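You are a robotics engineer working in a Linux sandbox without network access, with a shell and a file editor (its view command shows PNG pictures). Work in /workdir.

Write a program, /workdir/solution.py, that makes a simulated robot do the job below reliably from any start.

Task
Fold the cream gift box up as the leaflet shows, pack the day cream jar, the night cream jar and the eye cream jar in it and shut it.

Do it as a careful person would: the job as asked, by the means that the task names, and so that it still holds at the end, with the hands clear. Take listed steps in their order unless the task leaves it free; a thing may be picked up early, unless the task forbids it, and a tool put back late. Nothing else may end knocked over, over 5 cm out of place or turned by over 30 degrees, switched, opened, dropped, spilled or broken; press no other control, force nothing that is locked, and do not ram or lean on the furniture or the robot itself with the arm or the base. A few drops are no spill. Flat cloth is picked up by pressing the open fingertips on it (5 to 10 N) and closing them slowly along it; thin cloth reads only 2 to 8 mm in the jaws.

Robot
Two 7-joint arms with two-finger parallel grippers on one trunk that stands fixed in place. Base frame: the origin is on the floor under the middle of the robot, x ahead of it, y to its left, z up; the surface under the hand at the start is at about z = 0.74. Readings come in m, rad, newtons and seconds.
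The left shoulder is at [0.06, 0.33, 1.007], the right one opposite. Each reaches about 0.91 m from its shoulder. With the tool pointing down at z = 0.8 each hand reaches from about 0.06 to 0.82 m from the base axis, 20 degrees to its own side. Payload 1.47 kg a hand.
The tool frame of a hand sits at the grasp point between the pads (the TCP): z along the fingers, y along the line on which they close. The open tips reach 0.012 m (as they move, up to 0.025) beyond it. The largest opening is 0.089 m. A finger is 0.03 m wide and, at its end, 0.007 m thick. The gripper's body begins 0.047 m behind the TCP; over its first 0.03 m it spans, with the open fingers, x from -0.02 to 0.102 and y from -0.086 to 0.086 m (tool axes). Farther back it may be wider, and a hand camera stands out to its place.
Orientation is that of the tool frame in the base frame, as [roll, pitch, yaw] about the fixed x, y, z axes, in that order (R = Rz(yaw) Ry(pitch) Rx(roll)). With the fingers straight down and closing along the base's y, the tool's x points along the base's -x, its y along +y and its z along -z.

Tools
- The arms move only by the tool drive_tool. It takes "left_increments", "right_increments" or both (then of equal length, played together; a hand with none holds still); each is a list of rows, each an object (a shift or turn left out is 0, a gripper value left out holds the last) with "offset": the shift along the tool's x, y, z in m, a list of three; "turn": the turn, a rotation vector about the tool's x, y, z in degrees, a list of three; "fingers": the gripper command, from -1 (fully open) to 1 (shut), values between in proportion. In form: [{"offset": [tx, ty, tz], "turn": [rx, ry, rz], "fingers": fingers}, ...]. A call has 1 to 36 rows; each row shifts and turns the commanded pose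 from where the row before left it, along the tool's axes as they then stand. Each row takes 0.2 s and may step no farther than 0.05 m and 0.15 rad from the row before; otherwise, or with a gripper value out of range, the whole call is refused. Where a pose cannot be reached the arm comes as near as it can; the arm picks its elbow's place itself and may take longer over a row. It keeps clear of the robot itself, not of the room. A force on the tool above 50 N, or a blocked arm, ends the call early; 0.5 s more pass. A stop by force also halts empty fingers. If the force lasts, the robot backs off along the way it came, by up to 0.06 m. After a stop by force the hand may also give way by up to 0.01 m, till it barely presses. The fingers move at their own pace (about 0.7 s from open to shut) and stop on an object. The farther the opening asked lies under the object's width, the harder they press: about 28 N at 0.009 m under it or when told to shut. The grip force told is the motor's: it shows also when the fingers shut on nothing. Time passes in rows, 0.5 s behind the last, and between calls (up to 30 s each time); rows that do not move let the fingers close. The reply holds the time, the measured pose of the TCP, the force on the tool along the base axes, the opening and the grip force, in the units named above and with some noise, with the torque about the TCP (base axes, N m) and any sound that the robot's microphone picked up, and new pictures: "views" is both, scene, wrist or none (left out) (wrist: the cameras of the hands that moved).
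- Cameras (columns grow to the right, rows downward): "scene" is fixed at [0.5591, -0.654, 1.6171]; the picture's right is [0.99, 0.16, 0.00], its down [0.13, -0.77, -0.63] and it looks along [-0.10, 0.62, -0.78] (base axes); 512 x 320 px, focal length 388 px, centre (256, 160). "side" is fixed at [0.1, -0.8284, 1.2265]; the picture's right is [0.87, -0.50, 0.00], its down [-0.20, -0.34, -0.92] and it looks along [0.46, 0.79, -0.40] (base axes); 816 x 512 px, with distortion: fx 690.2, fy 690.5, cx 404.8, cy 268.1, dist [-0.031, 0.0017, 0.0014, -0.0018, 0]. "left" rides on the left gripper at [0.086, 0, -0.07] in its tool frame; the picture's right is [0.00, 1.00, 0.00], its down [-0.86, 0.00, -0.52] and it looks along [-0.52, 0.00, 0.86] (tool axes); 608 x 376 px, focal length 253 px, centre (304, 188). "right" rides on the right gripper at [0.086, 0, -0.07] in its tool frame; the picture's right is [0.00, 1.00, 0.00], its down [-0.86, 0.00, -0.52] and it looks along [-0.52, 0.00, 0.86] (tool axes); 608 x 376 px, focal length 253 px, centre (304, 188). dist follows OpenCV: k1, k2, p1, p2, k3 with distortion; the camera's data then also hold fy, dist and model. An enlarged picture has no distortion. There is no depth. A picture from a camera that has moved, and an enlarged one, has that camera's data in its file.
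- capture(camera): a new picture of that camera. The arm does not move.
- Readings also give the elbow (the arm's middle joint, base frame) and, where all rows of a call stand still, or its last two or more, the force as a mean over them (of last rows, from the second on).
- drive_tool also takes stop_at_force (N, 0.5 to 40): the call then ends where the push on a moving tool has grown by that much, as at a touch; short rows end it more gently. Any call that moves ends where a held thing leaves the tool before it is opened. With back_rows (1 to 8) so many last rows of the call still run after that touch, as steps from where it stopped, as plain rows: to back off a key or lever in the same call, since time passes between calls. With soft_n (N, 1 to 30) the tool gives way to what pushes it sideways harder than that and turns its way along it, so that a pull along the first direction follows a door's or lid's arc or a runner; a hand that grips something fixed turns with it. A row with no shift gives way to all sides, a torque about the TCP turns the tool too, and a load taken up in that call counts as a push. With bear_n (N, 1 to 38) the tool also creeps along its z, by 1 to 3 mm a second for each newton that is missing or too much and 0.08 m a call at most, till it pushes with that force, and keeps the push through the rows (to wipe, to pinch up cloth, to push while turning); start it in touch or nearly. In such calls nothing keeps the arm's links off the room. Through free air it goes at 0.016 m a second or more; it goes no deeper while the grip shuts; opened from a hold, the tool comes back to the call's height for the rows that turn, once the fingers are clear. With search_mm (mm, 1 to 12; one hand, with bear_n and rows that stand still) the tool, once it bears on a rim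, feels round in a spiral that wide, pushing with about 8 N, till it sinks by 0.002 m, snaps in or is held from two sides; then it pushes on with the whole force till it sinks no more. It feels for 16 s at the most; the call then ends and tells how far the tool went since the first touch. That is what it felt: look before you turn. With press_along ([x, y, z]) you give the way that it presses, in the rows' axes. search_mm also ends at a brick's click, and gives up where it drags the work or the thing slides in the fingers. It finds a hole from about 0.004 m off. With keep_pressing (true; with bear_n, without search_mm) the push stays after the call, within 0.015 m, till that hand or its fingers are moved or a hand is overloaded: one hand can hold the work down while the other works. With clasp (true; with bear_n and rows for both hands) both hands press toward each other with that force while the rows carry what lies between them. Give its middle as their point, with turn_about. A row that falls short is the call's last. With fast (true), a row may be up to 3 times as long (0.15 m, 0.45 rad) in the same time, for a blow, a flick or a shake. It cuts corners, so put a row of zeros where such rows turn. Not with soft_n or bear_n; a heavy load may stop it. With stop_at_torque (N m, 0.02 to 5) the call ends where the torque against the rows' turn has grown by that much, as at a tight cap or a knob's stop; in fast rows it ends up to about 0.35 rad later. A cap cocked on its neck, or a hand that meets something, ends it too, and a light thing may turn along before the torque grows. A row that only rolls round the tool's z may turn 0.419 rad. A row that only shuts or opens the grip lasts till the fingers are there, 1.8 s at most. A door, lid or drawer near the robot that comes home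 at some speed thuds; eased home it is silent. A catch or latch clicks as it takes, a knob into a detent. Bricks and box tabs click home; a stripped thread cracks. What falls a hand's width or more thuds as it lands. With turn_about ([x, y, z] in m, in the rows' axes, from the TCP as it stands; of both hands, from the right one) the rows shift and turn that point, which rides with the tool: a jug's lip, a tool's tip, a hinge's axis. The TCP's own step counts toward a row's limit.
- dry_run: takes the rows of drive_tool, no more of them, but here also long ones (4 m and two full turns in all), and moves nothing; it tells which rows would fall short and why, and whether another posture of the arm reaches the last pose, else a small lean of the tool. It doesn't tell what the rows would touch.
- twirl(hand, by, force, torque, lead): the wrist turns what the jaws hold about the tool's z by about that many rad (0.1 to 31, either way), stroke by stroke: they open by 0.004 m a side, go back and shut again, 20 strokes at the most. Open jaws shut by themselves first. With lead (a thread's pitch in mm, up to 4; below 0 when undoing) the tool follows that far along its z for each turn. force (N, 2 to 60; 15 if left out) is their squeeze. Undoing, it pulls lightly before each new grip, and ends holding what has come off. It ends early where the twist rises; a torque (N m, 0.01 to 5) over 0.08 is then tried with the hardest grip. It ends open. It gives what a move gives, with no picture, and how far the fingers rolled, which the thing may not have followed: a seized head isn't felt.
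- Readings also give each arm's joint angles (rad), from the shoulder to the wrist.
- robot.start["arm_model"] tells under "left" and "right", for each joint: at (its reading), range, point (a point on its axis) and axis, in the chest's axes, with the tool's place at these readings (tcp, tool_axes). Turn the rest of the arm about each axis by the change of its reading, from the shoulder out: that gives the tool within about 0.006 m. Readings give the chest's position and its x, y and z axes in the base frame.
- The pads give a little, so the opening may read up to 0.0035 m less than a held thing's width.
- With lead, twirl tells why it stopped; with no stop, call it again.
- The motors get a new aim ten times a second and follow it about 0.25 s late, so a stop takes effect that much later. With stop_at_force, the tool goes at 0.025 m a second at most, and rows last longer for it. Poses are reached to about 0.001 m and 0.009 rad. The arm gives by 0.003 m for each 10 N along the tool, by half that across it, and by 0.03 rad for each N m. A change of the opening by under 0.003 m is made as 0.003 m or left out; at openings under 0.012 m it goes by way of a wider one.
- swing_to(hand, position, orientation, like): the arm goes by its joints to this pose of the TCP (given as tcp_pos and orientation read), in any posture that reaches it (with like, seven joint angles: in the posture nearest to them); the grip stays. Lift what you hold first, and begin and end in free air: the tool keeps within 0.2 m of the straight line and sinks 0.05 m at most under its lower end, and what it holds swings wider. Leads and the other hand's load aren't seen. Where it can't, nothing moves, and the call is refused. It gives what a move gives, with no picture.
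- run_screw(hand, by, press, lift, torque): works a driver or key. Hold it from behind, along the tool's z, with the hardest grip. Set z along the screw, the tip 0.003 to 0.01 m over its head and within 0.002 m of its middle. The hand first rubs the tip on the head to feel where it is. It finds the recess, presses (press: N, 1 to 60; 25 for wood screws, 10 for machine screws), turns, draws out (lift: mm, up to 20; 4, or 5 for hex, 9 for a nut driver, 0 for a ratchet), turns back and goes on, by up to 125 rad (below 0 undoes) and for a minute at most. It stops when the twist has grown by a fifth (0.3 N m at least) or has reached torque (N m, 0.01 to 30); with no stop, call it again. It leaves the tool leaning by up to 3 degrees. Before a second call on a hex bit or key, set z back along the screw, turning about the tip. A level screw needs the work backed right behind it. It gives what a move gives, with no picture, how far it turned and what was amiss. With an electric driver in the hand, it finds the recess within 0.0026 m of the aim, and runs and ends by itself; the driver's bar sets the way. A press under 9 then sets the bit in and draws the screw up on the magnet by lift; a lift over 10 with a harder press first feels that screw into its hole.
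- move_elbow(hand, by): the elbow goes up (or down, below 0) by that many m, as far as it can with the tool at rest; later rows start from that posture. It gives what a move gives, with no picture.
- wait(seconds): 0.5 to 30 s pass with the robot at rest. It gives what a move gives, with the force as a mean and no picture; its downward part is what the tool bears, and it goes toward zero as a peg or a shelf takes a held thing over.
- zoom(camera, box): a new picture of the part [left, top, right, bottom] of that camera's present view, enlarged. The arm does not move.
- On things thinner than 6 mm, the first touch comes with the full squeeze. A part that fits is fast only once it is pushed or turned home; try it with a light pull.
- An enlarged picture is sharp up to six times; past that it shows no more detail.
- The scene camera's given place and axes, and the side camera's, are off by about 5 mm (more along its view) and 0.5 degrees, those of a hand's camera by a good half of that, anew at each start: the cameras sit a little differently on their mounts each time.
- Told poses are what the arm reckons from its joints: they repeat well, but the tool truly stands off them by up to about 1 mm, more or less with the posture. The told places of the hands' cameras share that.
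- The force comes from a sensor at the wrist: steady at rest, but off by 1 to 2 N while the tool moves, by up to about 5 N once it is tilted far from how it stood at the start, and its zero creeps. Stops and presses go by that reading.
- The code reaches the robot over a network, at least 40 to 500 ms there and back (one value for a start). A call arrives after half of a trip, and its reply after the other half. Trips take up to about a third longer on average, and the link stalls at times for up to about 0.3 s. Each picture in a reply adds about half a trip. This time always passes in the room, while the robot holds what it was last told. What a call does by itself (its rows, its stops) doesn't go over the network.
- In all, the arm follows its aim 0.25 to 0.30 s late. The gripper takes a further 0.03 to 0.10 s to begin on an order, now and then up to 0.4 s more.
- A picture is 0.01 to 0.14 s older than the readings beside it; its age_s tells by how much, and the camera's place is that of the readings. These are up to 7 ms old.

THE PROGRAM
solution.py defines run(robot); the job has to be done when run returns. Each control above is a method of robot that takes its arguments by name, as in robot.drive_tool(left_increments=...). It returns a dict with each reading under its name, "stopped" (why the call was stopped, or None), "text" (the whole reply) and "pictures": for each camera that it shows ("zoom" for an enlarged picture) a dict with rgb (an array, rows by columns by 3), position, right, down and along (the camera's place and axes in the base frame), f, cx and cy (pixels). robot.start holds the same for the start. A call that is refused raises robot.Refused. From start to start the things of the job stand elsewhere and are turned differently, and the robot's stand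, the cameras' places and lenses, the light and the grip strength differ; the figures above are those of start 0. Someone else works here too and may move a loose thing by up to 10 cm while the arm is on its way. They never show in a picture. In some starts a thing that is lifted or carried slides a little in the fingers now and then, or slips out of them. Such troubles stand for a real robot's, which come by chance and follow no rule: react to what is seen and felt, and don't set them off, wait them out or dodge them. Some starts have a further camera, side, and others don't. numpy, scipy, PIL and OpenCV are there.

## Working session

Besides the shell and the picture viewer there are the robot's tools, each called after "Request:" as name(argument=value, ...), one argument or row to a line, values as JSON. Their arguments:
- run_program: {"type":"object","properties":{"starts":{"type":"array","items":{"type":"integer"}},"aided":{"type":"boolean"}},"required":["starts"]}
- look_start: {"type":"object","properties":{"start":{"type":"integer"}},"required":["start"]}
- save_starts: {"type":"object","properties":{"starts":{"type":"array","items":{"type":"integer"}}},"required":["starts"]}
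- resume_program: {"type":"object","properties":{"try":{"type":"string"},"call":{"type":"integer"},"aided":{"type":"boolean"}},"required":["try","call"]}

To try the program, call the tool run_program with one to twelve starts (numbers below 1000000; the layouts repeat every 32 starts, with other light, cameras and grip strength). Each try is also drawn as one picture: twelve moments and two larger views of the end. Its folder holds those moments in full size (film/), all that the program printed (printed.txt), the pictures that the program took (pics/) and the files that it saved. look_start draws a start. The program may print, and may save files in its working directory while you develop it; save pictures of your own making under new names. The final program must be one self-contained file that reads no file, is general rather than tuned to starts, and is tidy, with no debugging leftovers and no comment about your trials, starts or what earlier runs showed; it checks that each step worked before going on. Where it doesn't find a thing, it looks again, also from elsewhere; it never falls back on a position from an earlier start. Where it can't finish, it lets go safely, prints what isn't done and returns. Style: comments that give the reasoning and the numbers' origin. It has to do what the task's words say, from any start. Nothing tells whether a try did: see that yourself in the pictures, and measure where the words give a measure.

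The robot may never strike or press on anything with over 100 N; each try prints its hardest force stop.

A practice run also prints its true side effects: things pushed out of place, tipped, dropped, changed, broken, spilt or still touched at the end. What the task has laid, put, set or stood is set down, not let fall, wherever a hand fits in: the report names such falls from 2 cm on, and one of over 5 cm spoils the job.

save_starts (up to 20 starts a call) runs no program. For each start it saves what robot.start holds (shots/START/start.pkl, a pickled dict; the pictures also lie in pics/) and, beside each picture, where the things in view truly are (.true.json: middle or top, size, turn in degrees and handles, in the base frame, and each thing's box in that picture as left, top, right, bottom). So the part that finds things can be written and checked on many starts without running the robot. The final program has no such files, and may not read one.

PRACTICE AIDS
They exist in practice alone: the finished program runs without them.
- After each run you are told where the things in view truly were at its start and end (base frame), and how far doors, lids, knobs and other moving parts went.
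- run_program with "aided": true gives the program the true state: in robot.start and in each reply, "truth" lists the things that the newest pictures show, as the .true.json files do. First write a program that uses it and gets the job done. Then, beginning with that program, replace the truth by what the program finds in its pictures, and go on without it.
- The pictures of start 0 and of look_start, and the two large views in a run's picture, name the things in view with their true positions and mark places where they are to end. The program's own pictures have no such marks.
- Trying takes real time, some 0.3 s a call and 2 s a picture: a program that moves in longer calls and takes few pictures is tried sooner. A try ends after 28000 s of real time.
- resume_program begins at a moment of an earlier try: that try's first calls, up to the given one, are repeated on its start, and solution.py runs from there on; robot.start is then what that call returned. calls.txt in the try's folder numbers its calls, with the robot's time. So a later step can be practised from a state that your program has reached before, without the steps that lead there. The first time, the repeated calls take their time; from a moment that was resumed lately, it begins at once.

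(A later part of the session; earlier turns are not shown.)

Request:
run_program(
  starts=[38,40,46,47,59,60],
  aided=true,
)

```text
start 38: the program ran to its end; ended at 16 s after 5 calls; force stops 0; side effects: none; picture: runs/028_start38/film.png
truly, at the start (base frame, m): cream gift box middle [0.479, 0.13, 0.741], turned -120.0 degrees; day cream jar middle [0.636, 0.419, 0.752], turned -160.0 degrees; cream gift box inside top [0.48, 0.129, 0.743], turned -120.0 degrees; night cream jar middle [0.407, -0.135, 0.752], turned -127.0 degrees; eye cream jar middle [0.502, -0.288, 0.752], turned -169.0 degrees; cream gift box front wall middle [0.411, 0.169, 0.741], turned to -0.0 degrees (shut 90.0, open 0.0); cream gift box wall top middle [0.389, 0.181, 0.741], turned to -0.0 degrees (shut 90.0, open 0.0); cream gift box inner wall middle [0.368, 0.193, 0.741], turned to 0.0 degrees (shut 90.0, open 0.0); cream gift box right back ear middle [0.49, -0.007, 0.741], turned to 0.0 degrees (shut 90.0, open 0.0); cream gift box left front ear middle [0.465, 0.268, 0.741], turned to -0.0 degrees (shut 90.0, open 0.0); cream gift box right lid wing middle [0.561, -0.035, 0.741], turned to 0.0 degrees (shut 90.0, open 0.0); cream gift box right side middle [0.423, 0.032, 0.741], turned to 0.0 degrees (shut 90.0, open 0.0); cream gift box left side middle [0.535, 0.228, 0.741], turned to 0.0 degrees (shut 90.0, open 0.0); cream gift box right front ear middle [0.353, 0.072, 0.741], turned to -0.0 degrees (shut 90.0, open 0.0); cream gift box back wall middle [0.547, 0.091, 0.741], turned to -0.0 degrees (shut 90.0, open 0.0); cream gift box left back ear middle [0.602, 0.189, 0.741], turned to 0.0 degrees (shut 90.0, open 0.0)
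truly, at the end (base frame, m): cream gift box middle [0.479, 0.13, 0.741], turned -120.0 degrees; day cream jar middle [0.636, 0.419, 0.752], turned -160.0 degrees; cream gift box inside top [0.48, 0.129, 0.743], turned -120.0 degrees; night cream jar middle [0.407, -0.135, 0.752], turned -127.0 degrees; eye cream jar middle [0.502, -0.288, 0.752], turned -169.0 degrees; cream gift box left back ear middle [0.602, 0.189, 0.741], turned to 0.0 degrees (shut 90.0, open 0.0); cream gift box left side middle [0.535, 0.228, 0.741], turned to 0.0 degrees (shut 90.0, open 0.0); cream gift box back wall middle [0.547, 0.091, 0.741], turned to -0.0 degrees (shut 90.0, open 0.0); cream gift box left lid wing middle [0.663, 0.143, 0.741], turned to 0.0 degrees (shut 90.0, open 0.0); cream gift box left front ear middle [0.465, 0.268, 0.741], turned to -0.0 degrees (shut 90.0, open 0.0); cream gift box lid middle [0.61, 0.055, 0.741], turned to -0.0 degrees (shut 90.0, open 0.0); cream gift box right lid wing middle [0.561, -0.035, 0.741], turned to 0.0 degrees (shut 90.0, open 0.0); cream gift box front wall middle [0.411, 0.169, 0.741], turned to -0.0 degrees (shut 90.0, open 0.0); cream gift box wall top middle [0.389, 0.181, 0.741], turned to -0.0 degrees (shut 90.0, open 0.0); cream gift box right back ear middle [0.49, -0.007, 0.741], turned to 0.0 degrees (shut 90.0, open 0.0); cream gift box lid flap middle [0.67, 0.021, 0.741], turned to 0.0 degrees (shut 90.0, open 0.0)
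truly, parts that move: cream gift box front wall turns from 90 (shut) to 0 (open) degrees: -0 at the start, -0 to -0 on the way, -0 at the end; cream gift box wall top turns from 90 (shut) to 0 (open) degrees: -0 at the start, -0 to -0 on the way, -0 at the end; cream gift box inner wall turns from 90 (shut) to 0 (open) degrees: 0 at the start, 0 to 0 on the way, 0 at the end; cream gift box right back ear turns from 90 (shut) to 0 (open) degrees: 0 at the start, 0 to 0 on the way, 0 at the end; cream gift box left front ear turns from 90 (shut) to 0 (open) degrees: -0 at the start, -0 to -0 on the way, -0 at the end; cream gift box right lid wing turns from 90 (shut) to 0 (open) degrees: 0 at the start, 0 to 0 on the way, 0 at the end; cream gift box right side turns from 90 (shut) to 0 (open) degrees: 0 at the start, 0 to 0 on the way, 0 at the end; cream gift box left side turns from 90 (shut) to 0 (open) degrees: 0 at the start, 0 to 0 on the way, 0 at the end
[0.276, 0.168, -0.03, 1.707, 0.005, 1.267, 0.239] [0.295, 0.162, -0.049, 1.712, 0.003, 1.262, 0.251]
[0.267, -0.133, 0.0, 2.217, -0.323, 0.485, 0.504] [0.288, -0.133, -0.019, 2.215, -0.337, 0.487, 0.518]
[0.36, 0.033, -0.291, 1.998, 0.712, 1.072, -1.672] [0.386, 0.028, -0.314, 2.004, 0.716, 1.059, -1.67]

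start 40: the program ran to its end; ended at 16 s after 5 calls; force stops 0; side effects: none; picture: runs/028_start40/film.png
truly, at the start (base frame, m): cream gift box middle [0.609, 0.064, 0.741], turned -12.0 degrees; day cream jar middle [0.403, 0.234, 0.752], turned -82.0 degrees; cream gift box inside top [0.609, 0.065, 0.743], turned -12.0 degrees; night cream jar middle [0.404, -0.142, 0.752], turned -117.0 degrees; eye cream jar middle [0.517, -0.146, 0.752], turned -20.0 degrees; cream gift box left lid wing middle [0.539, 0.235, 0.741], turned to 0.0 degrees (shut 90.0, open 0.0); cream gift box lid middle [0.639, 0.212, 0.741], turned to -0.0 degrees (shut 90.0, open 0.0); cream gift box left back ear middle [0.514, 0.163, 0.741], turned to 0.0 degrees (shut 90.0, open 0.0); cream gift box back wall middle [0.625, 0.14, 0.741], turned to -0.0 degrees (shut 90.0, open 0.0); cream gift box lid flap middle [0.653, 0.279, 0.741], turned to 0.0 degrees (shut 90.0, open 0.0); cream gift box left side middle [0.498, 0.087, 0.741], turned to 0.0 degrees (shut 90.0, open 0.0); cream gift box right lid wing middle [0.74, 0.194, 0.741], turned to 0.0 degrees (shut 90.0, open 0.0); cream gift box right back ear middle [0.735, 0.117, 0.741], turned to 0.0 degrees (shut 90.0, open 0.0); cream gift box right side middle [0.72, 0.041, 0.741], turned to 0.0 degrees (shut 90.0, open 0.0); cream gift box front wall middle [0.593, -0.013, 0.741], turned to -0.0 degrees (shut 90.0, open 0.0); cream gift box left front ear middle [0.482, 0.008, 0.741], turned to -0.0 degrees (shut 90.0, open 0.0)
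truly, at the end (base frame, m): cream gift box middle [0.609, 0.064, 0.741], turned -12.0 degrees; day cream jar middle [0.403, 0.234, 0.752], turned -82.0 degrees; cream gift box inside top [0.609, 0.065, 0.743], turned -12.0 degrees; night cream jar middle [0.404, -0.142, 0.752], turned -117.0 degrees; eye cream jar middle [0.517, -0.146, 0.752], turned -20.0 degrees; cream gift box left back ear middle [0.514, 0.163, 0.741], turned to 0.0 degrees (shut 90.0, open 0.0); cream gift box left lid wing middle [0.539, 0.235, 0.741], turned to 0.0 degrees (shut 90.0, open 0.0); cream gift box back wall middle [0.625, 0.14, 0.741], turned to -0.0 degrees (shut 90.0, open 0.0); cream gift box lid middle [0.639, 0.212, 0.741], turned to -0.0 degrees (shut 90.0, open 0.0); cream gift box left side middle [0.498, 0.087, 0.741], turned to 0.0 degrees (shut 90.0, open 0.0); cream gift box inner wall middle [0.583, -0.061, 0.741], turned to 0.0 degrees (shut 90.0, open 0.0); cream gift box lid flap middle [0.653, 0.279, 0.741], turned to 0.0 degrees (shut 90.0, open 0.0); cream gift box wall top middle [0.588, -0.037, 0.741], turned to -0.0 degrees (shut 90.0, open 0.0); cream gift box front wall middle [0.593, -0.013, 0.741], turned to -0.0 degrees (shut 90.0, open 0.0); cream gift box right lid wing middle [0.74, 0.194, 0.741], turned to 0.0 degrees (shut 90.0, open 0.0); cream gift box right back ear middle [0.735, 0.117, 0.741], turned to 0.0 degrees (shut 90.0, open 0.0)
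truly, parts that move: cream gift box left lid wing turns from 90 (shut) to 0 (open) degrees: 0 at the start, 0 to 0 on the way, 0 at the end; cream gift box lid turns from 90 (shut) to 0 (open) degrees: -0 at the start, -0 to -0 on the way, -0 at the end; cream gift box left back ear turns from 90 (shut) to 0 (open) degrees: 0 at the start, 0 to 0 on the way, 0 at the end; cream gift box back wall turns from 90 (shut) to 0 (open) degrees: -0 at the start, -0 to -0 on the way, -0 at the end; cream gift box lid flap turns from 90 (shut) to 0 (open) degrees: 0 at the start, 0 to 0 on the way, 0 at the end; cream gift box left side turns from 90 (shut) to 0 (open) degrees: 0 at the start, 0 to 0 on the way, 0 at the end; cream gift box right lid wing turns from 90 (shut) to 0 (open) degrees: 0 at the start, 0 to 0 on the way, 0 at the end; cream gift box right back ear turns from 90 (shut) to 0 (open) degrees: 0 at the start, 0 to 0 on the way, 0 at the end
[0.258, 0.168, -0.009, 1.705, 0.0, 1.269, 0.248] [0.29, 0.164, -0.044, 1.712, 0.007, 1.264, 0.244]
[0.246, -0.134, 0.021, 2.218, -0.325, 0.485, 0.51] [0.281, -0.134, -0.01, 2.217, -0.333, 0.489, 0.52]
[0.34, 0.031, -0.272, 2.002, 0.717, 1.066, -1.674] [0.375, 0.033, -0.307, 2.0, 0.712, 1.072, -1.67]

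start 46: the program ran to its end; ended at 15 s after 5 calls; force stops 0; side effects: none; picture: runs/028_start46/film.png
truly, at the start (base frame, m): cream gift box middle [0.556, 0.121, 0.741], turned 79.0 degrees; day cream jar middle [0.572, 0.431, 0.752], turned 112.0 degrees; cream gift box inside top [0.554, 0.121, 0.743], turned 79.0 degrees; night cream jar middle [0.507, -0.059, 0.752], turned -30.0 degrees; eye cream jar middle [0.674, -0.133, 0.752], turned 6.0 degrees; cream gift box right lid wing middle [0.425, 0.251, 0.741], turned to 0.0 degrees (shut 90.0, open 0.0); cream gift box right back ear middle [0.501, 0.247, 0.741], turned to 0.0 degrees (shut 90.0, open 0.0); cream gift box lid middle [0.407, 0.15, 0.741], turned to -0.0 degrees (shut 90.0, open 0.0); cream gift box back wall middle [0.479, 0.136, 0.741], turned to -0.0 degrees (shut 90.0, open 0.0); cream gift box lid flap middle [0.34, 0.163, 0.741], turned to -0.0 degrees (shut 90.0, open 0.0); cream gift box right side middle [0.578, 0.232, 0.741], turned to 0.0 degrees (shut 90.0, open 0.0); cream gift box left back ear middle [0.458, 0.025, 0.741], turned to 0.0 degrees (shut 90.0, open 0.0); cream gift box left lid wing middle [0.385, 0.05, 0.741], turned to 0.0 degrees (shut 90.0, open 0.0); cream gift box right front ear middle [0.656, 0.216, 0.741], turned to -0.0 degrees (shut 90.0, open 0.0); cream gift box left side middle [0.534, 0.01, 0.741], turned to 0.0 degrees (shut 90.0, open 0.0); cream gift box front wall middle [0.633, 0.106, 0.741], turned to -0.0 degrees (shut 90.0, open 0.0)
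truly, at the end (base frame, m): cream gift box middle [0.556, 0.121, 0.741], turned 79.0 degrees; day cream jar middle [0.572, 0.431, 0.752], turned 112.0 degrees; cream gift box inside top [0.554, 0.121, 0.743], turned 79.0 degrees; night cream jar middle [0.507, -0.059, 0.752], turned -30.0 degrees; eye cream jar middle [0.674, -0.133, 0.752], turned 6.0 degrees; cream gift box right side middle [0.578, 0.232, 0.741], turned to 0.0 degrees (shut 90.0, open 0.0); cream gift box back wall middle [0.479, 0.136, 0.741], turned to -0.0 degrees (shut 90.0, open 0.0); cream gift box right back ear middle [0.501, 0.247, 0.741], turned to 0.0 degrees (shut 90.0, open 0.0); cream gift box front wall middle [0.633, 0.106, 0.741], turned to -0.0 degrees (shut 90.0, open 0.0); cream gift box right front ear middle [0.656, 0.216, 0.741], turned to -0.0 degrees (shut 90.0, open 0.0); cream gift box wall top middle [0.657, 0.101, 0.741], turned to -0.0 degrees (shut 90.0, open 0.0); cream gift box inner wall middle [0.681, 0.096, 0.741], turned to -0.0 degrees (shut 90.0, open 0.0); cream gift box right lid wing middle [0.425, 0.251, 0.741], turned to 0.0 degrees (shut 90.0, open 0.0); cream gift box lid middle [0.407, 0.15, 0.741], turned to -0.0 degrees (shut 90.0, open 0.0); cream gift box left side middle [0.534, 0.01, 0.741], turned to 0.0 degrees (shut 90.0, open 0.0); cream gift box left front ear middle [0.613, -0.005, 0.741], turned to -0.0 degrees (shut 90.0, open 0.0)
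truly, parts that move: cream gift box right lid wing turns from 90 (shut) to 0 (open) degrees: 0 at the start, 0 to 0 on the way, 0 at the end; cream gift box right back ear turns from 90 (shut) to 0 (open) degrees: 0 at the start, 0 to 0 on the way, 0 at the end; cream gift box lid turns from 90 (shut) to 0 (open) degrees: -0 at the start, -0 to -0 on the way, -0 at the end; cream gift box back wall turns from 90 (shut) to 0 (open) degrees: -0 at the start, -0 to -0 on the way, -0 at the end; cream gift box lid flap turns from 90 (shut) to 0 (open) degrees: -0 at the start, -0 to -0 on the way, -0 at the end; cream gift box right side turns from 90 (shut) to 0 (open) degrees: 0 at the start, 0 to 0 on the way, 0 at the end; cream gift box left back ear turns from 90 (shut) to 0 (open) degrees: 0 at the start, 0 to 0 on the way, 0 at the end; cream gift box left lid wing turns from 90 (shut) to 0 (open) degrees: 0 at the start, 0 to 0 on the way, 0 at the end
[0.328, 0.164, -0.082, 1.71, 0.007, 1.265, 0.25] [0.305, 0.159, -0.061, 1.719, 0.012, 1.255, 0.241]
[0.325, -0.134, -0.054, 2.215, -0.349, 0.494, 0.532] [0.298, -0.134, -0.03, 2.22, -0.342, 0.478, 0.52]
[0.417, 0.033, -0.344, 2.002, 0.714, 1.063, -1.662] [0.4, 0.03, -0.33, 2.005, 0.719, 1.065, -1.679]

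start 47: the program ran to its end; ended at 16 s after 5 calls; force stops 0; side effects: none; picture: runs/028_start47/film.png
truly, at the start (base frame, m): cream gift box middle [0.469, -0.003, 0.741], turned -57.0 degrees; day cream jar middle [0.535, 0.266, 0.752], turned 60.0 degrees; cream gift box inside top [0.47, -0.002, 0.743], turned -57.0 degrees; night cream jar middle [0.29, -0.257, 0.752], turned -7.0 degrees; eye cream jar middle [0.602, -0.198, 0.752], turned 90.0 degrees; cream gift box right front ear middle [0.463, -0.141, 0.741], turned to -0.0 degrees (shut 90.0, open 0.0); cream gift box inner wall middle [0.362, -0.072, 0.741], turned to 0.0 degrees (shut 90.0, open 0.0); cream gift box wall top middle [0.382, -0.059, 0.741], turned to -0.0 degrees (shut 90.0, open 0.0); cream gift box right side middle [0.53, -0.098, 0.741], turned to 0.0 degrees (shut 90.0, open 0.0); cream gift box front wall middle [0.403, -0.045, 0.741], turned to -0.0 degrees (shut 90.0, open 0.0); cream gift box left side middle [0.407, 0.092, 0.741], turned to 0.0 degrees (shut 90.0, open 0.0); cream gift box left front ear middle [0.34, 0.048, 0.741], turned to -0.0 degrees (shut 90.0, open 0.0); cream gift box left back ear middle [0.472, 0.134, 0.741], turned to 0.0 degrees (shut 90.0, open 0.0); cream gift box right back ear middle [0.595, -0.055, 0.741], turned to 0.0 degrees (shut 90.0, open 0.0); cream gift box back wall middle [0.534, 0.04, 0.741], turned to -0.0 degrees (shut 90.0, open 0.0); cream gift box left lid wing middle [0.542, 0.167, 0.741], turned to 0.0 degrees (shut 90.0, open 0.0)
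truly, at the end (base frame, m): cream gift box middle [0.469, -0.003, 0.741], turned -57.0 degrees; day cream jar middle [0.535, 0.266, 0.752], turned 60.0 degrees; cream gift box inside top [0.47, -0.002, 0.743], turned -57.0 degrees; night cream jar middle [0.29, -0.257, 0.752], turned -7.0 degrees; eye cream jar middle [0.602, -0.198, 0.752], turned 90.0 degrees; cream gift box left lid wing middle [0.542, 0.167, 0.741], turned to 0.0 degrees (shut 90.0, open 0.0); cream gift box right side middle [0.53, -0.098, 0.741], turned to 0.0 degrees (shut 90.0, open 0.0); cream gift box left back ear middle [0.472, 0.134, 0.741], turned to 0.0 degrees (shut 90.0, open 0.0); cream gift box right front ear middle [0.463, -0.141, 0.741], turned to -0.0 degrees (shut 90.0, open 0.0); cream gift box lid middle [0.595, 0.08, 0.741], turned to -0.0 degrees (shut 90.0, open 0.0); cream gift box lid flap middle [0.653, 0.117, 0.741], turned to 0.0 degrees (shut 90.0, open 0.0); cream gift box right back ear middle [0.595, -0.055, 0.741], turned to 0.0 degrees (shut 90.0, open 0.0); cream gift box back wall middle [0.534, 0.04, 0.741], turned to -0.0 degrees (shut 90.0, open 0.0); cream gift box left side middle [0.407, 0.092, 0.741], turned to 0.0 degrees (shut 90.0, open 0.0); cream gift box right lid wing middle [0.653, -0.005, 0.741], turned to 0.0 degrees (shut 90.0, open 0.0); cream gift box front wall middle [0.403, -0.045, 0.741], turned to -0.0 degrees (shut 90.0, open 0.0)
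truly, parts that move: cream gift box right front ear turns from 90 (shut) to 0 (open) degrees: -0 at the start, -0 to -0 on the way, -0 at the end; cream gift box inner wall turns from 90 (shut) to 0 (open) degrees: 0 at the start, 0 to 0 on the way, 0 at the end; cream gift box wall top turns from 90 (shut) to 0 (open) degrees: -0 at the start, -0 to -0 on the way, -0 at the end; cream gift box right side turns from 90 (shut) to 0 (open) degrees: 0 at the start, 0 to 0 on the way, 0 at the end; cream gift box front wall turns from 90 (shut) to 0 (open) degrees: -0 at the start, -0 to -0 on the way, -0 at the end; cream gift box left side turns from 90 (shut) to 0 (open) degrees: 0 at the start, 0 to 0 on the way, 0 at the end; cream gift box left front ear turns from 90 (shut) to 0 (open) degrees: -0 at the start, -0 to -0 on the way, -0 at the end; cream gift box left back ear turns from 90 (shut) to 0 (open) degrees: 0 at the start, 0 to 0 on the way, 0 at the end
[0.319, 0.164, -0.077, 1.714, 0.016, 1.262, 0.241] [0.33, 0.166, -0.084, 1.71, 0.014, 1.265, 0.241]
[0.316, -0.129, -0.045, 2.21, -0.339, 0.496, 0.518] [0.323, -0.131, -0.051, 2.211, -0.347, 0.496, 0.531]
[0.408, 0.03, -0.337, 2.004, 0.712, 1.063, -1.663] [0.417, 0.028, -0.346, 2.009, 0.717, 1.061, -1.667]

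start 59: the program ran to its end; ended at 14 s after 5 calls; force stops 0; side effects: none; picture: runs/028_start59/film.png
truly, at the start (base frame, m): cream gift box middle [0.622, 0.106, 0.741], turned -140.0 degrees; day cream jar middle [0.536, 0.284, 0.752], turned 116.0 degrees; cream gift box inside top [0.623, 0.104, 0.743], turned -140.0 degrees; night cream jar middle [0.697, -0.187, 0.752], turned -131.0 degrees; eye cream jar middle [0.733, -0.309, 0.752], turned -79.0 degrees; cream gift box inner wall middle [0.539, 0.203, 0.741], turned to 0.0 degrees (shut 90.0, open 0.0); cream gift box wall top middle [0.555, 0.184, 0.741], turned to -0.0 degrees (shut 90.0, open 0.0); cream gift box front wall middle [0.571, 0.165, 0.741], turned to -0.0 degrees (shut 90.0, open 0.0); cream gift box right front ear middle [0.484, 0.093, 0.741], turned to -0.0 degrees (shut 90.0, open 0.0); cream gift box left front ear middle [0.656, 0.24, 0.741], turned to -0.0 degrees (shut 90.0, open 0.0); cream gift box right side middle [0.536, 0.032, 0.741], turned to 0.0 degrees (shut 90.0, open 0.0); cream gift box left side middle [0.708, 0.179, 0.741], turned to 0.0 degrees (shut 90.0, open 0.0); cream gift box right back ear middle [0.586, -0.027, 0.741], turned to 0.0 degrees (shut 90.0, open 0.0); cream gift box right lid wing middle [0.644, -0.078, 0.741], turned to 0.0 degrees (shut 90.0, open 0.0); cream gift box back wall middle [0.673, 0.046, 0.741], turned to -0.0 degrees (shut 90.0, open 0.0); cream gift box left back ear middle [0.758, 0.12, 0.741], turned to 0.0 degrees (shut 90.0, open 0.0)
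truly, at the end (base frame, m): cream gift box middle [0.622, 0.106, 0.741], turned -140.0 degrees; day cream jar middle [0.536, 0.284, 0.752], turned 116.0 degrees; cream gift box inside top [0.623, 0.104, 0.743], turned -140.0 degrees; night cream jar middle [0.697, -0.187, 0.752], turned -131.0 degrees; eye cream jar middle [0.733, -0.309, 0.752], turned -79.0 degrees; cream gift box wall top middle [0.555, 0.184, 0.741], turned to -0.0 degrees (shut 90.0, open 0.0); cream gift box front wall middle [0.571, 0.165, 0.741], turned to -0.0 degrees (shut 90.0, open 0.0); cream gift box inner wall middle [0.539, 0.203, 0.741], turned to 0.0 degrees (shut 90.0, open 0.0); cream gift box right front ear middle [0.484, 0.093, 0.741], turned to -0.0 degrees (shut 90.0, open 0.0); cream gift box left front ear middle [0.656, 0.24, 0.741], turned to -0.0 degrees (shut 90.0, open 0.0); cream gift box right lid wing middle [0.644, -0.078, 0.741], turned to 0.0 degrees (shut 90.0, open 0.0); cream gift box right side middle [0.536, 0.032, 0.741], turned to 0.0 degrees (shut 90.0, open 0.0); cream gift box left side middle [0.708, 0.179, 0.741], turned to 0.0 degrees (shut 90.0, open 0.0); cream gift box right back ear middle [0.586, -0.027, 0.741], turned to 0.0 degrees (shut 90.0, open 0.0); cream gift box back wall middle [0.673, 0.046, 0.741], turned to -0.0 degrees (shut 90.0, open 0.0); cream gift box left back ear middle [0.758, 0.12, 0.741], turned to 0.0 degrees (shut 90.0, open 0.0)
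truly, parts that move: cream gift box inner wall turns from 90 (shut) to 0 (open) degrees: 0 at the start, 0 to 0 on the way, 0 at the end; cream gift box wall top turns from 90 (shut) to 0 (open) degrees: -0 at the start, -0 to -0 on the way, -0 at the end; cream gift box front wall turns from 90 (shut) to 0 (open) degrees: -0 at the start, -0 to -0 on the way, -0 at the end; cream gift box right front ear turns from 90 (shut) to 0 (open) degrees: -0 at the start, -0 to -0 on the way, -0 at the end; cream gift box left front ear turns from 90 (shut) to 0 (open) degrees: -0 at the start, -0 to -0 on the way, -0 at the end; cream gift box right side turns from 90 (shut) to 0 (open) degrees: 0 at the start, 0 to 0 on the way, 0 at the end; cream gift box left side turns from 90 (shut) to 0 (open) degrees: 0 at the start, 0 to 0 on the way, 0 at the end; cream gift box right back ear turns from 90 (shut) to 0 (open) degrees: 0 at the start, 0 to 0 on the way, 0 at the end
[0.321, 0.162, -0.079, 1.714, 0.017, 1.26, 0.234] [0.262, 0.166, -0.01, 1.707, 0.002, 1.269, 0.248]
[0.316, -0.136, -0.047, 2.217, -0.337, 0.489, 0.513] [0.255, -0.133, 0.016, 2.211, -0.321, 0.494, 0.513]
[0.415, 0.03, -0.346, 2.002, 0.714, 1.066, -1.676] [0.346, 0.031, -0.274, 2.0, 0.71, 1.066, -1.665]

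start 60: the program ran to its end; ended at 15 s after 5 calls; force stops 0; side effects: none; picture: runs/028_start60/film.png
truly, at the start (base frame, m): cream gift box middle [0.648, 0.088, 0.741], turned 77.0 degrees; day cream jar middle [0.432, 0.379, 0.752], turned -10.0 degrees; cream gift box inside top [0.647, 0.088, 0.743], turned 77.0 degrees; night cream jar middle [0.523, -0.181, 0.752], turned 116.0 degrees; eye cream jar middle [0.606, -0.308, 0.752], turned 70.0 degrees; cream gift box right lid wing middle [0.522, 0.223, 0.741], turned to 0.0 degrees (shut 90.0, open 0.0); cream gift box right back ear middle [0.599, 0.215, 0.741], turned to 0.0 degrees (shut 90.0, open 0.0); cream gift box right side middle [0.674, 0.198, 0.741], turned to 0.0 degrees (shut 90.0, open 0.0); cream gift box lid middle [0.501, 0.123, 0.741], turned to -0.0 degrees (shut 90.0, open 0.0); cream gift box lid flap middle [0.434, 0.139, 0.741], turned to 0.0 degrees (shut 90.0, open 0.0); cream gift box back wall middle [0.572, 0.106, 0.741], turned to -0.0 degrees (shut 90.0, open 0.0); cream gift box left lid wing middle [0.475, 0.024, 0.741], turned to 0.0 degrees (shut 90.0, open 0.0); cream gift box left back ear middle [0.547, -0.004, 0.741], turned to 0.0 degrees (shut 90.0, open 0.0); cream gift box right front ear middle [0.753, 0.179, 0.741], turned to -0.0 degrees (shut 90.0, open 0.0); cream gift box left side middle [0.622, -0.022, 0.741], turned to 0.0 degrees (shut 90.0, open 0.0); cream gift box front wall middle [0.724, 0.07, 0.741], turned to -0.0 degrees (shut 90.0, open 0.0)
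truly, at the end (base frame, m): cream gift box middle [0.648, 0.088, 0.741], turned 77.0 degrees; day cream jar middle [0.432, 0.379, 0.752], turned -10.0 degrees; cream gift box inside top [0.647, 0.088, 0.743], turned 77.0 degrees; night cream jar middle [0.523, -0.181, 0.752], turned 116.0 degrees; eye cream jar middle [0.606, -0.308, 0.752], turned 70.0 degrees; cream gift box right back ear middle [0.599, 0.215, 0.741], turned to 0.0 degrees (shut 90.0, open 0.0); cream gift box right lid wing middle [0.522, 0.223, 0.741], turned to 0.0 degrees (shut 90.0, open 0.0); cream gift box back wall middle [0.572, 0.106, 0.741], turned to -0.0 degrees (shut 90.0, open 0.0); cream gift box lid middle [0.501, 0.123, 0.741], turned to -0.0 degrees (shut 90.0, open 0.0); cream gift box right side middle [0.674, 0.198, 0.741], turned to 0.0 degrees (shut 90.0, open 0.0); cream gift box lid flap middle [0.434, 0.139, 0.741], turned to 0.0 degrees (shut 90.0, open 0.0); cream gift box left side middle [0.622, -0.022, 0.741], turned to 0.0 degrees (shut 90.0, open 0.0); cream gift box left back ear middle [0.547, -0.004, 0.741], turned to 0.0 degrees (shut 90.0, open 0.0); cream gift box left lid wing middle [0.475, 0.024, 0.741], turned to 0.0 degrees (shut 90.0, open 0.0); cream gift box right front ear middle [0.753, 0.179, 0.741], turned to -0.0 degrees (shut 90.0, open 0.0); cream gift box left front ear middle [0.7, -0.041, 0.741], turned to -0.0 degrees (shut 90.0, open 0.0)
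truly, parts that move: cream gift box right lid wing turns from 90 (shut) to 0 (open) degrees: 0 at the start, 0 to 0 on the way, 0 at the end; cream gift box right back ear turns from 90 (shut) to 0 (open) degrees: 0 at the start, 0 to 0 on the way, 0 at the end; cream gift box right side turns from 90 (shut) to 0 (open) degrees: 0 at the start, 0 to 0 on the way, 0 at the end; cream gift box lid turns from 90 (shut) to 0 (open) degrees: -0 at the start, -0 to -0 on the way, -0 at the end; cream gift box lid flap turns from 90 (shut) to 0 (open) degrees: 0 at the start, 0 to 0 on the way, 0 at the end; cream gift box back wall turns from 90 (shut) to 0 (open) degrees: -0 at the start, -0 to -0 on the way, -0 at the end; cream gift box left lid wing turns from 90 (shut) to 0 (open) degrees: 0 at the start, 0 to 0 on the way, 0 at the end; cream gift box left back ear turns from 90 (shut) to 0 (open) degrees: 0 at the start, 0 to 0 on the way, 0 at the end
[0.354, 0.164, -0.113, 1.707, 0.019, 1.271, 0.241] [0.349, 0.171, -0.11, 1.7, 0.021, 1.276, 0.232]
[0.349, -0.134, -0.075, 2.215, -0.361, 0.494, 0.541] [0.344, -0.134, -0.07, 2.213, -0.354, 0.494, 0.538]
[0.449, 0.03, -0.379, 2.004, 0.714, 1.066, -1.667] [0.438, 0.035, -0.368, 1.997, 0.716, 1.072, -1.667]
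```

```bash
cd /workdir; ls; ls dev dev/src; cat dev/b.sh
```

```text
__pycache__
dev
pics
runs
shots
solution.py
start0
dev:
b.sh
devlib.py
e1.py
e2.py
e3.py
e4.py
e5.py
e6.py
e7.py
f1.py
f2.py
f3.py
f4.py
f5.py
f6.py
f7.py
lib0.py
mock.py
mont.py
rect.py
src
steps.py
survey.pkl

dev/src:
a_head.py
b_motion.py
c_box.py
#!/bin/bash
# usage: b.sh script.py  -> builds dev solution
cd /workdir/dev; cat src/*.py devlib.py "$@" > ../solution.py; python3 -m py_compile ../solution.py
```

```bash
cd /workdir/dev; cat src/a_head.py src/b_motion.py src/c_box.py
```

```text
import math
import re
from dataclasses import dataclass, replace

import cv2
import numpy as np
from scipy.spatial.transform import Rotation

MM = 0.001
TABLE = 0.740
CARD = 2.9
MID = CARD / 2
WIDEST = 88.8


class Failure(Exception):
    """A step that could not be done."""


def turn_of(rotvec):
    return Rotation.from_rotvec(rotvec).as_matrix()


def rotvec_of(matrix):
    return Rotation.from_matrix(matrix).as_rotvec()


def polar(degrees):
    return np.array([math.cos(math.radians(degrees)), math.sin(math.radians(degrees))])


def wrapped(degrees):
    return (degrees + 180.0) % 360.0 - 180.0


def tip_length(opening):
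    """How far the fingertips stand out beyond the TCP (mm); the linkage draws them back as it opens."""
    return float(np.interp(opening, [0, 22, 44, 60, 75, WIDEST], [24.3, 24.7, 23.5, 20.8, 17.0, 12.3]))


@dataclass
class Pose:
    """A hand pointing roughly down.

    tip      the point midway between the fingertips (base frame, m)
    heading  the way to which the hand's camera stands out (degrees from the base's x)
    lean     the way to which the gripper's body leans, times the angle (degrees)
    opening  between the pads (mm)
    """
    tip: np.ndarray
    heading: float
    lean: np.ndarray
    opening: float

    @property
    def axes(self):
        lean, heading = np.radians(self.lean), math.radians(self.heading)
        return turn_of([-lean[1], lean[0], 0.0]) @ turn_of([0.0, 0.0, heading]) @ np.diag([1.0, -1.0, -1.0])

    @property
    def tcp(self):
        return self.tip - self.axes[:, 2] * tip_length(self.opening) * MM

    def toward(self, other, share):
        return Pose(*(a + (b - a) * share for a, b in zip(vars(self).values(), vars(other).values())))

    def shifted(self, shift):
        return replace(self, tip=self.tip + np.asarray(shift, float) * MM)

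    def at_height(self, height):
        return replace(self, tip=np.array([self.tip[0], self.tip[1], TABLE + height * MM]))


class Hand:
    def __init__(self, name, side):
        self.name, self.side = name, side
        self.shoulder = np.array([0.06, 0.33 * side])
        self.aim = None

    def reach(self, pose):
        wrist = pose.tip - pose.axes[:, 2] * 0.27
        return float(np.linalg.norm(wrist[:2] - self.shoulder))


class Arms:
    def __init__(self, robot):
        self.robot = robot
        self.reply = robot.start
        self.left, self.right = Hand("left", 1), Hand("right", -1)
        self.hands = (self.left, self.right)
        for hand in self.hands:
            hand.aim = self.measured(hand)

    def measured(self, hand):
        axes = Rotation.from_euler("xyz", self.reply[hand.name + "_orientation"]).as_matrix()
        opening = self.opening(hand) if hand.aim is None else hand.aim.opening
        up = -axes[:, 2]
        lean = up[:2] / max(np.linalg.norm(up[:2]), 1e-9) * math.acos(min(up[2], 1.0))
        ahead = turn_of([lean[1], -lean[0], 0.0]) @ axes[:, 0]
        middle = -40.0 * hand.side
        heading = middle + wrapped(math.degrees(math.atan2(ahead[1], ahead[0])) - middle)
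        tip = np.array(self.reply[hand.name + "_tcp_pos"]) + axes[:, 2] * tip_length(opening) * MM
        return Pose(tip, heading, np.degrees(lean), opening)

    def opening(self, hand):
        return self.reply[hand.name + "_width"] / MM

    def force(self, hand):
        return np.array(self.reply[hand.name + "_force"], float)

    def trust_readings(self, *hands):
        for hand in hands:
            hand.aim = self.measured(hand)

    @staticmethod
    def _steps(start, way, step, turn):
        poses = []
        for goal in way:
            swing = abs(goal.heading - start.heading) + np.linalg.norm(goal.lean - start.lean)
            shift = max(np.linalg.norm(goal.tip - start.tip), np.linalg.norm(goal.tcp - start.tcp)) / MM
            count = max(1, math.ceil(shift / step - 1e-6), math.ceil(swing / turn - 1e-6))
            poses += [start.toward(goal, (i + 1) / count) for i in range(count)]
            start = goal
        return poses

    @staticmethod
    def _rows(hand, poses):
        rows = []
        for pose in poses:
            axes = hand.aim.axes
            rows.append({"offset": (axes.T @ (pose.tcp - hand.aim.tcp)).tolist(),
                         "turn": np.degrees(rotvec_of(axes.T @ pose.axes)).tolist()})
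            if abs(pose.opening - hand.aim.opening) > 1e-6:
                rows[-1]["fingers"] = float(np.clip(1 - 2 * pose.opening / WIDEST, -1, 1))
            hand.aim = pose
        return rows

    def move(self, ways, step=40.0, turn=8.0, carrying=False, **options):
        """Drive each hand through its poses, by at most `step` mm and `turn` degrees a row.

        Returns why the robot stopped early, or None.
        """
        plans = {hand: self._steps(hand.aim, way, step, turn) for hand, way in ways.items()}
        count = max(map(len, plans.values()))
        plans = {hand: plan + plan[-1:] * (count - len(plan)) for hand, plan in plans.items()}
        for first in range(0, count, 36):
            rows = {hand.name + "_increments": self._rows(hand, plan[first:first + 36]) for hand, plan in plans.items()}
            self.reply = self.robot.drive_tool(**rows, **options)
            stopped = self.reply["stopped"]
            if stopped:
                row = re.search(r"row (\d+)", stopped)
                last = first + int(row.group(1)) - 1 if row else first
                for hand, plan in plans.items():
                    hand.aim = plan[last]
                self.trust_readings(*plans)
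                # Card that brushes both pads and slides off counts as a lost load; that is no reason to stop.
                if "left the tool" in stopped and not carrying:
                    rest = {hand: plan[min(last + 1, count - 1):] for hand, plan in plans.items()}
                    return self.move(rest, step, turn, **options)
                return stopped
        return None

    def go(self, hand, *way, **options):
        return self.move({hand: way}, **options)

    def wait(self, seconds):
        self.reply = self.robot.wait(seconds=seconds)


class Station:
    """The box's own frame, in mm from the middle of its base on the table.

    v runs toward the lid and u across, away from the robot. The blank is symmetric in u, so the
    same moves serve, mirrored, with the lid to the left (side +1) or to the right (side -1).
    """

    def __init__(self, centre, lid_angle, side):
        self.centre, self.lid_angle, self.side = np.array(centre[:2], float), lid_angle, side
        self.u_angle = wrapped(lid_angle - 90.0 * side)
        self.plane = np.column_stack([polar(self.u_angle), polar(lid_angle)])

    def point(self, u, v, z=0.0):
        return np.array([*(self.centre + self.plane @ [u, v] * MM), TABLE + z * MM])

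    def local(self, point):
        return np.array([*(self.plane.T @ (point[:2] - self.centre)), point[2] - TABLE]) / MM

    def pose(self, at, heading=0.0, lean=(0.0, 0.0), opening=0.0, pad=None):
        """The pose with the fingertips at `at`, or the lower edge of the pad that lies to the way `pad`."""
        pose = Pose(self.point(*at), self.u_angle + self.side * heading, self.plane @ lean, opening)
        if pad is not None:
            across = pose.axes[:, 1]
            pose.tip -= across * np.sign(across[:2] @ self.plane @ pad) * opening / 2 * MM
        return pose


def _mirrored(half):
    return half + [(-u, v) for u, v in reversed(half)]


def _cut_pattern():
    """name -> (parent, a point of the crease, the way outward, outline), measured on the flat blank (mm)."""
    panels = {
        "base": (None, None, None, _mirrored([(91.5, -56.5), (91.5, 56.5)])),
        "front": ("base", (0, -56.5), (0, -1), _mirrored([(92, -99.6), (92, -56.5)])),
        "rim": ("front", (0, -99.6), (0, -1), _mirrored([(92, -106.5), (92, -99.6)])),
        "inner": ("rim", (0, -106.5), (0, -1),
                  _mirrored([(32.5, -146), (34, -149), (65.5, -149), (67, -146), (85, -146), (88, -106.5)])),
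        "back": ("base", (0, 56.5), (0, 1), _mirrored([(91.5, 56.5), (91.5, 99.6)])),
        "lid": ("back", (0, 99.6), (0, 1), _mirrored([(87, 99.6), (87, 202.7)])),
        "flap": ("lid", (0, 202.7), (0, 1), _mirrored([(82, 202.7), (70, 237)])),
    }
    halves = {
        "side": ("base", (91.5, 0), (1, 0), [(91.5, -53.2), (134.7, -53.2), (134.7, 53.2), (91.5, 53.2)]),
        "front ear": ("side", (0, -53.2), (0, -1), [(95, -53.2), (95, -108), (123, -108), (133, -89), (133, -53.2)]),
        "back ear": ("side", (0, 53.2), (0, 1), [(95, 53.2), (133, 53.2), (133, 84), (123, 103.4), (95, 103.4)]),
        "wing": ("lid", (87, 0), (1, 0), [(87, 106), (92.5, 107), (98, 110), (106, 118), (114, 130), (121, 144),
                                          (121, 182), (87, 195)]),
    }
    for end, sign in END.items():
        for name, (parent, crease, way, outline) in halves.items():
            panels[f"{end} {name}"] = (f"{end} side" if parent == "side" else parent, (sign * crease[0], crease[1]),
                                       (sign * way[0], way[1]), [(sign * u, v) for u, v in outline][::sign])
    return panels


END = {"far": 1, "near": -1}
PANELS = _cut_pattern()


def _crease_turn(name, degrees):
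    _, crease, way, _ = PANELS[name]
    matrix, pivot = np.eye(4), np.array([*crease, MID])
    matrix[:3, :3] = turn_of(np.array([way[1], -way[0], 0.0]) * math.radians(degrees))
    matrix[:3, 3] = pivot - matrix[:3, :3] @ pivot
    return matrix


def folded(angles):
    """name -> the 4x4 map from the flat blank to the folded box. "tilt" rears the tray up about the back crease."""
    maps = {"base": _crease_turn("back", -angles.get("tilt", 0.0))}
    for name, (parent, *_) in PANELS.items():
        if parent:
            maps[name] = maps[parent] @ _crease_turn(name, angles.get(name, 0.0))
    return maps
```

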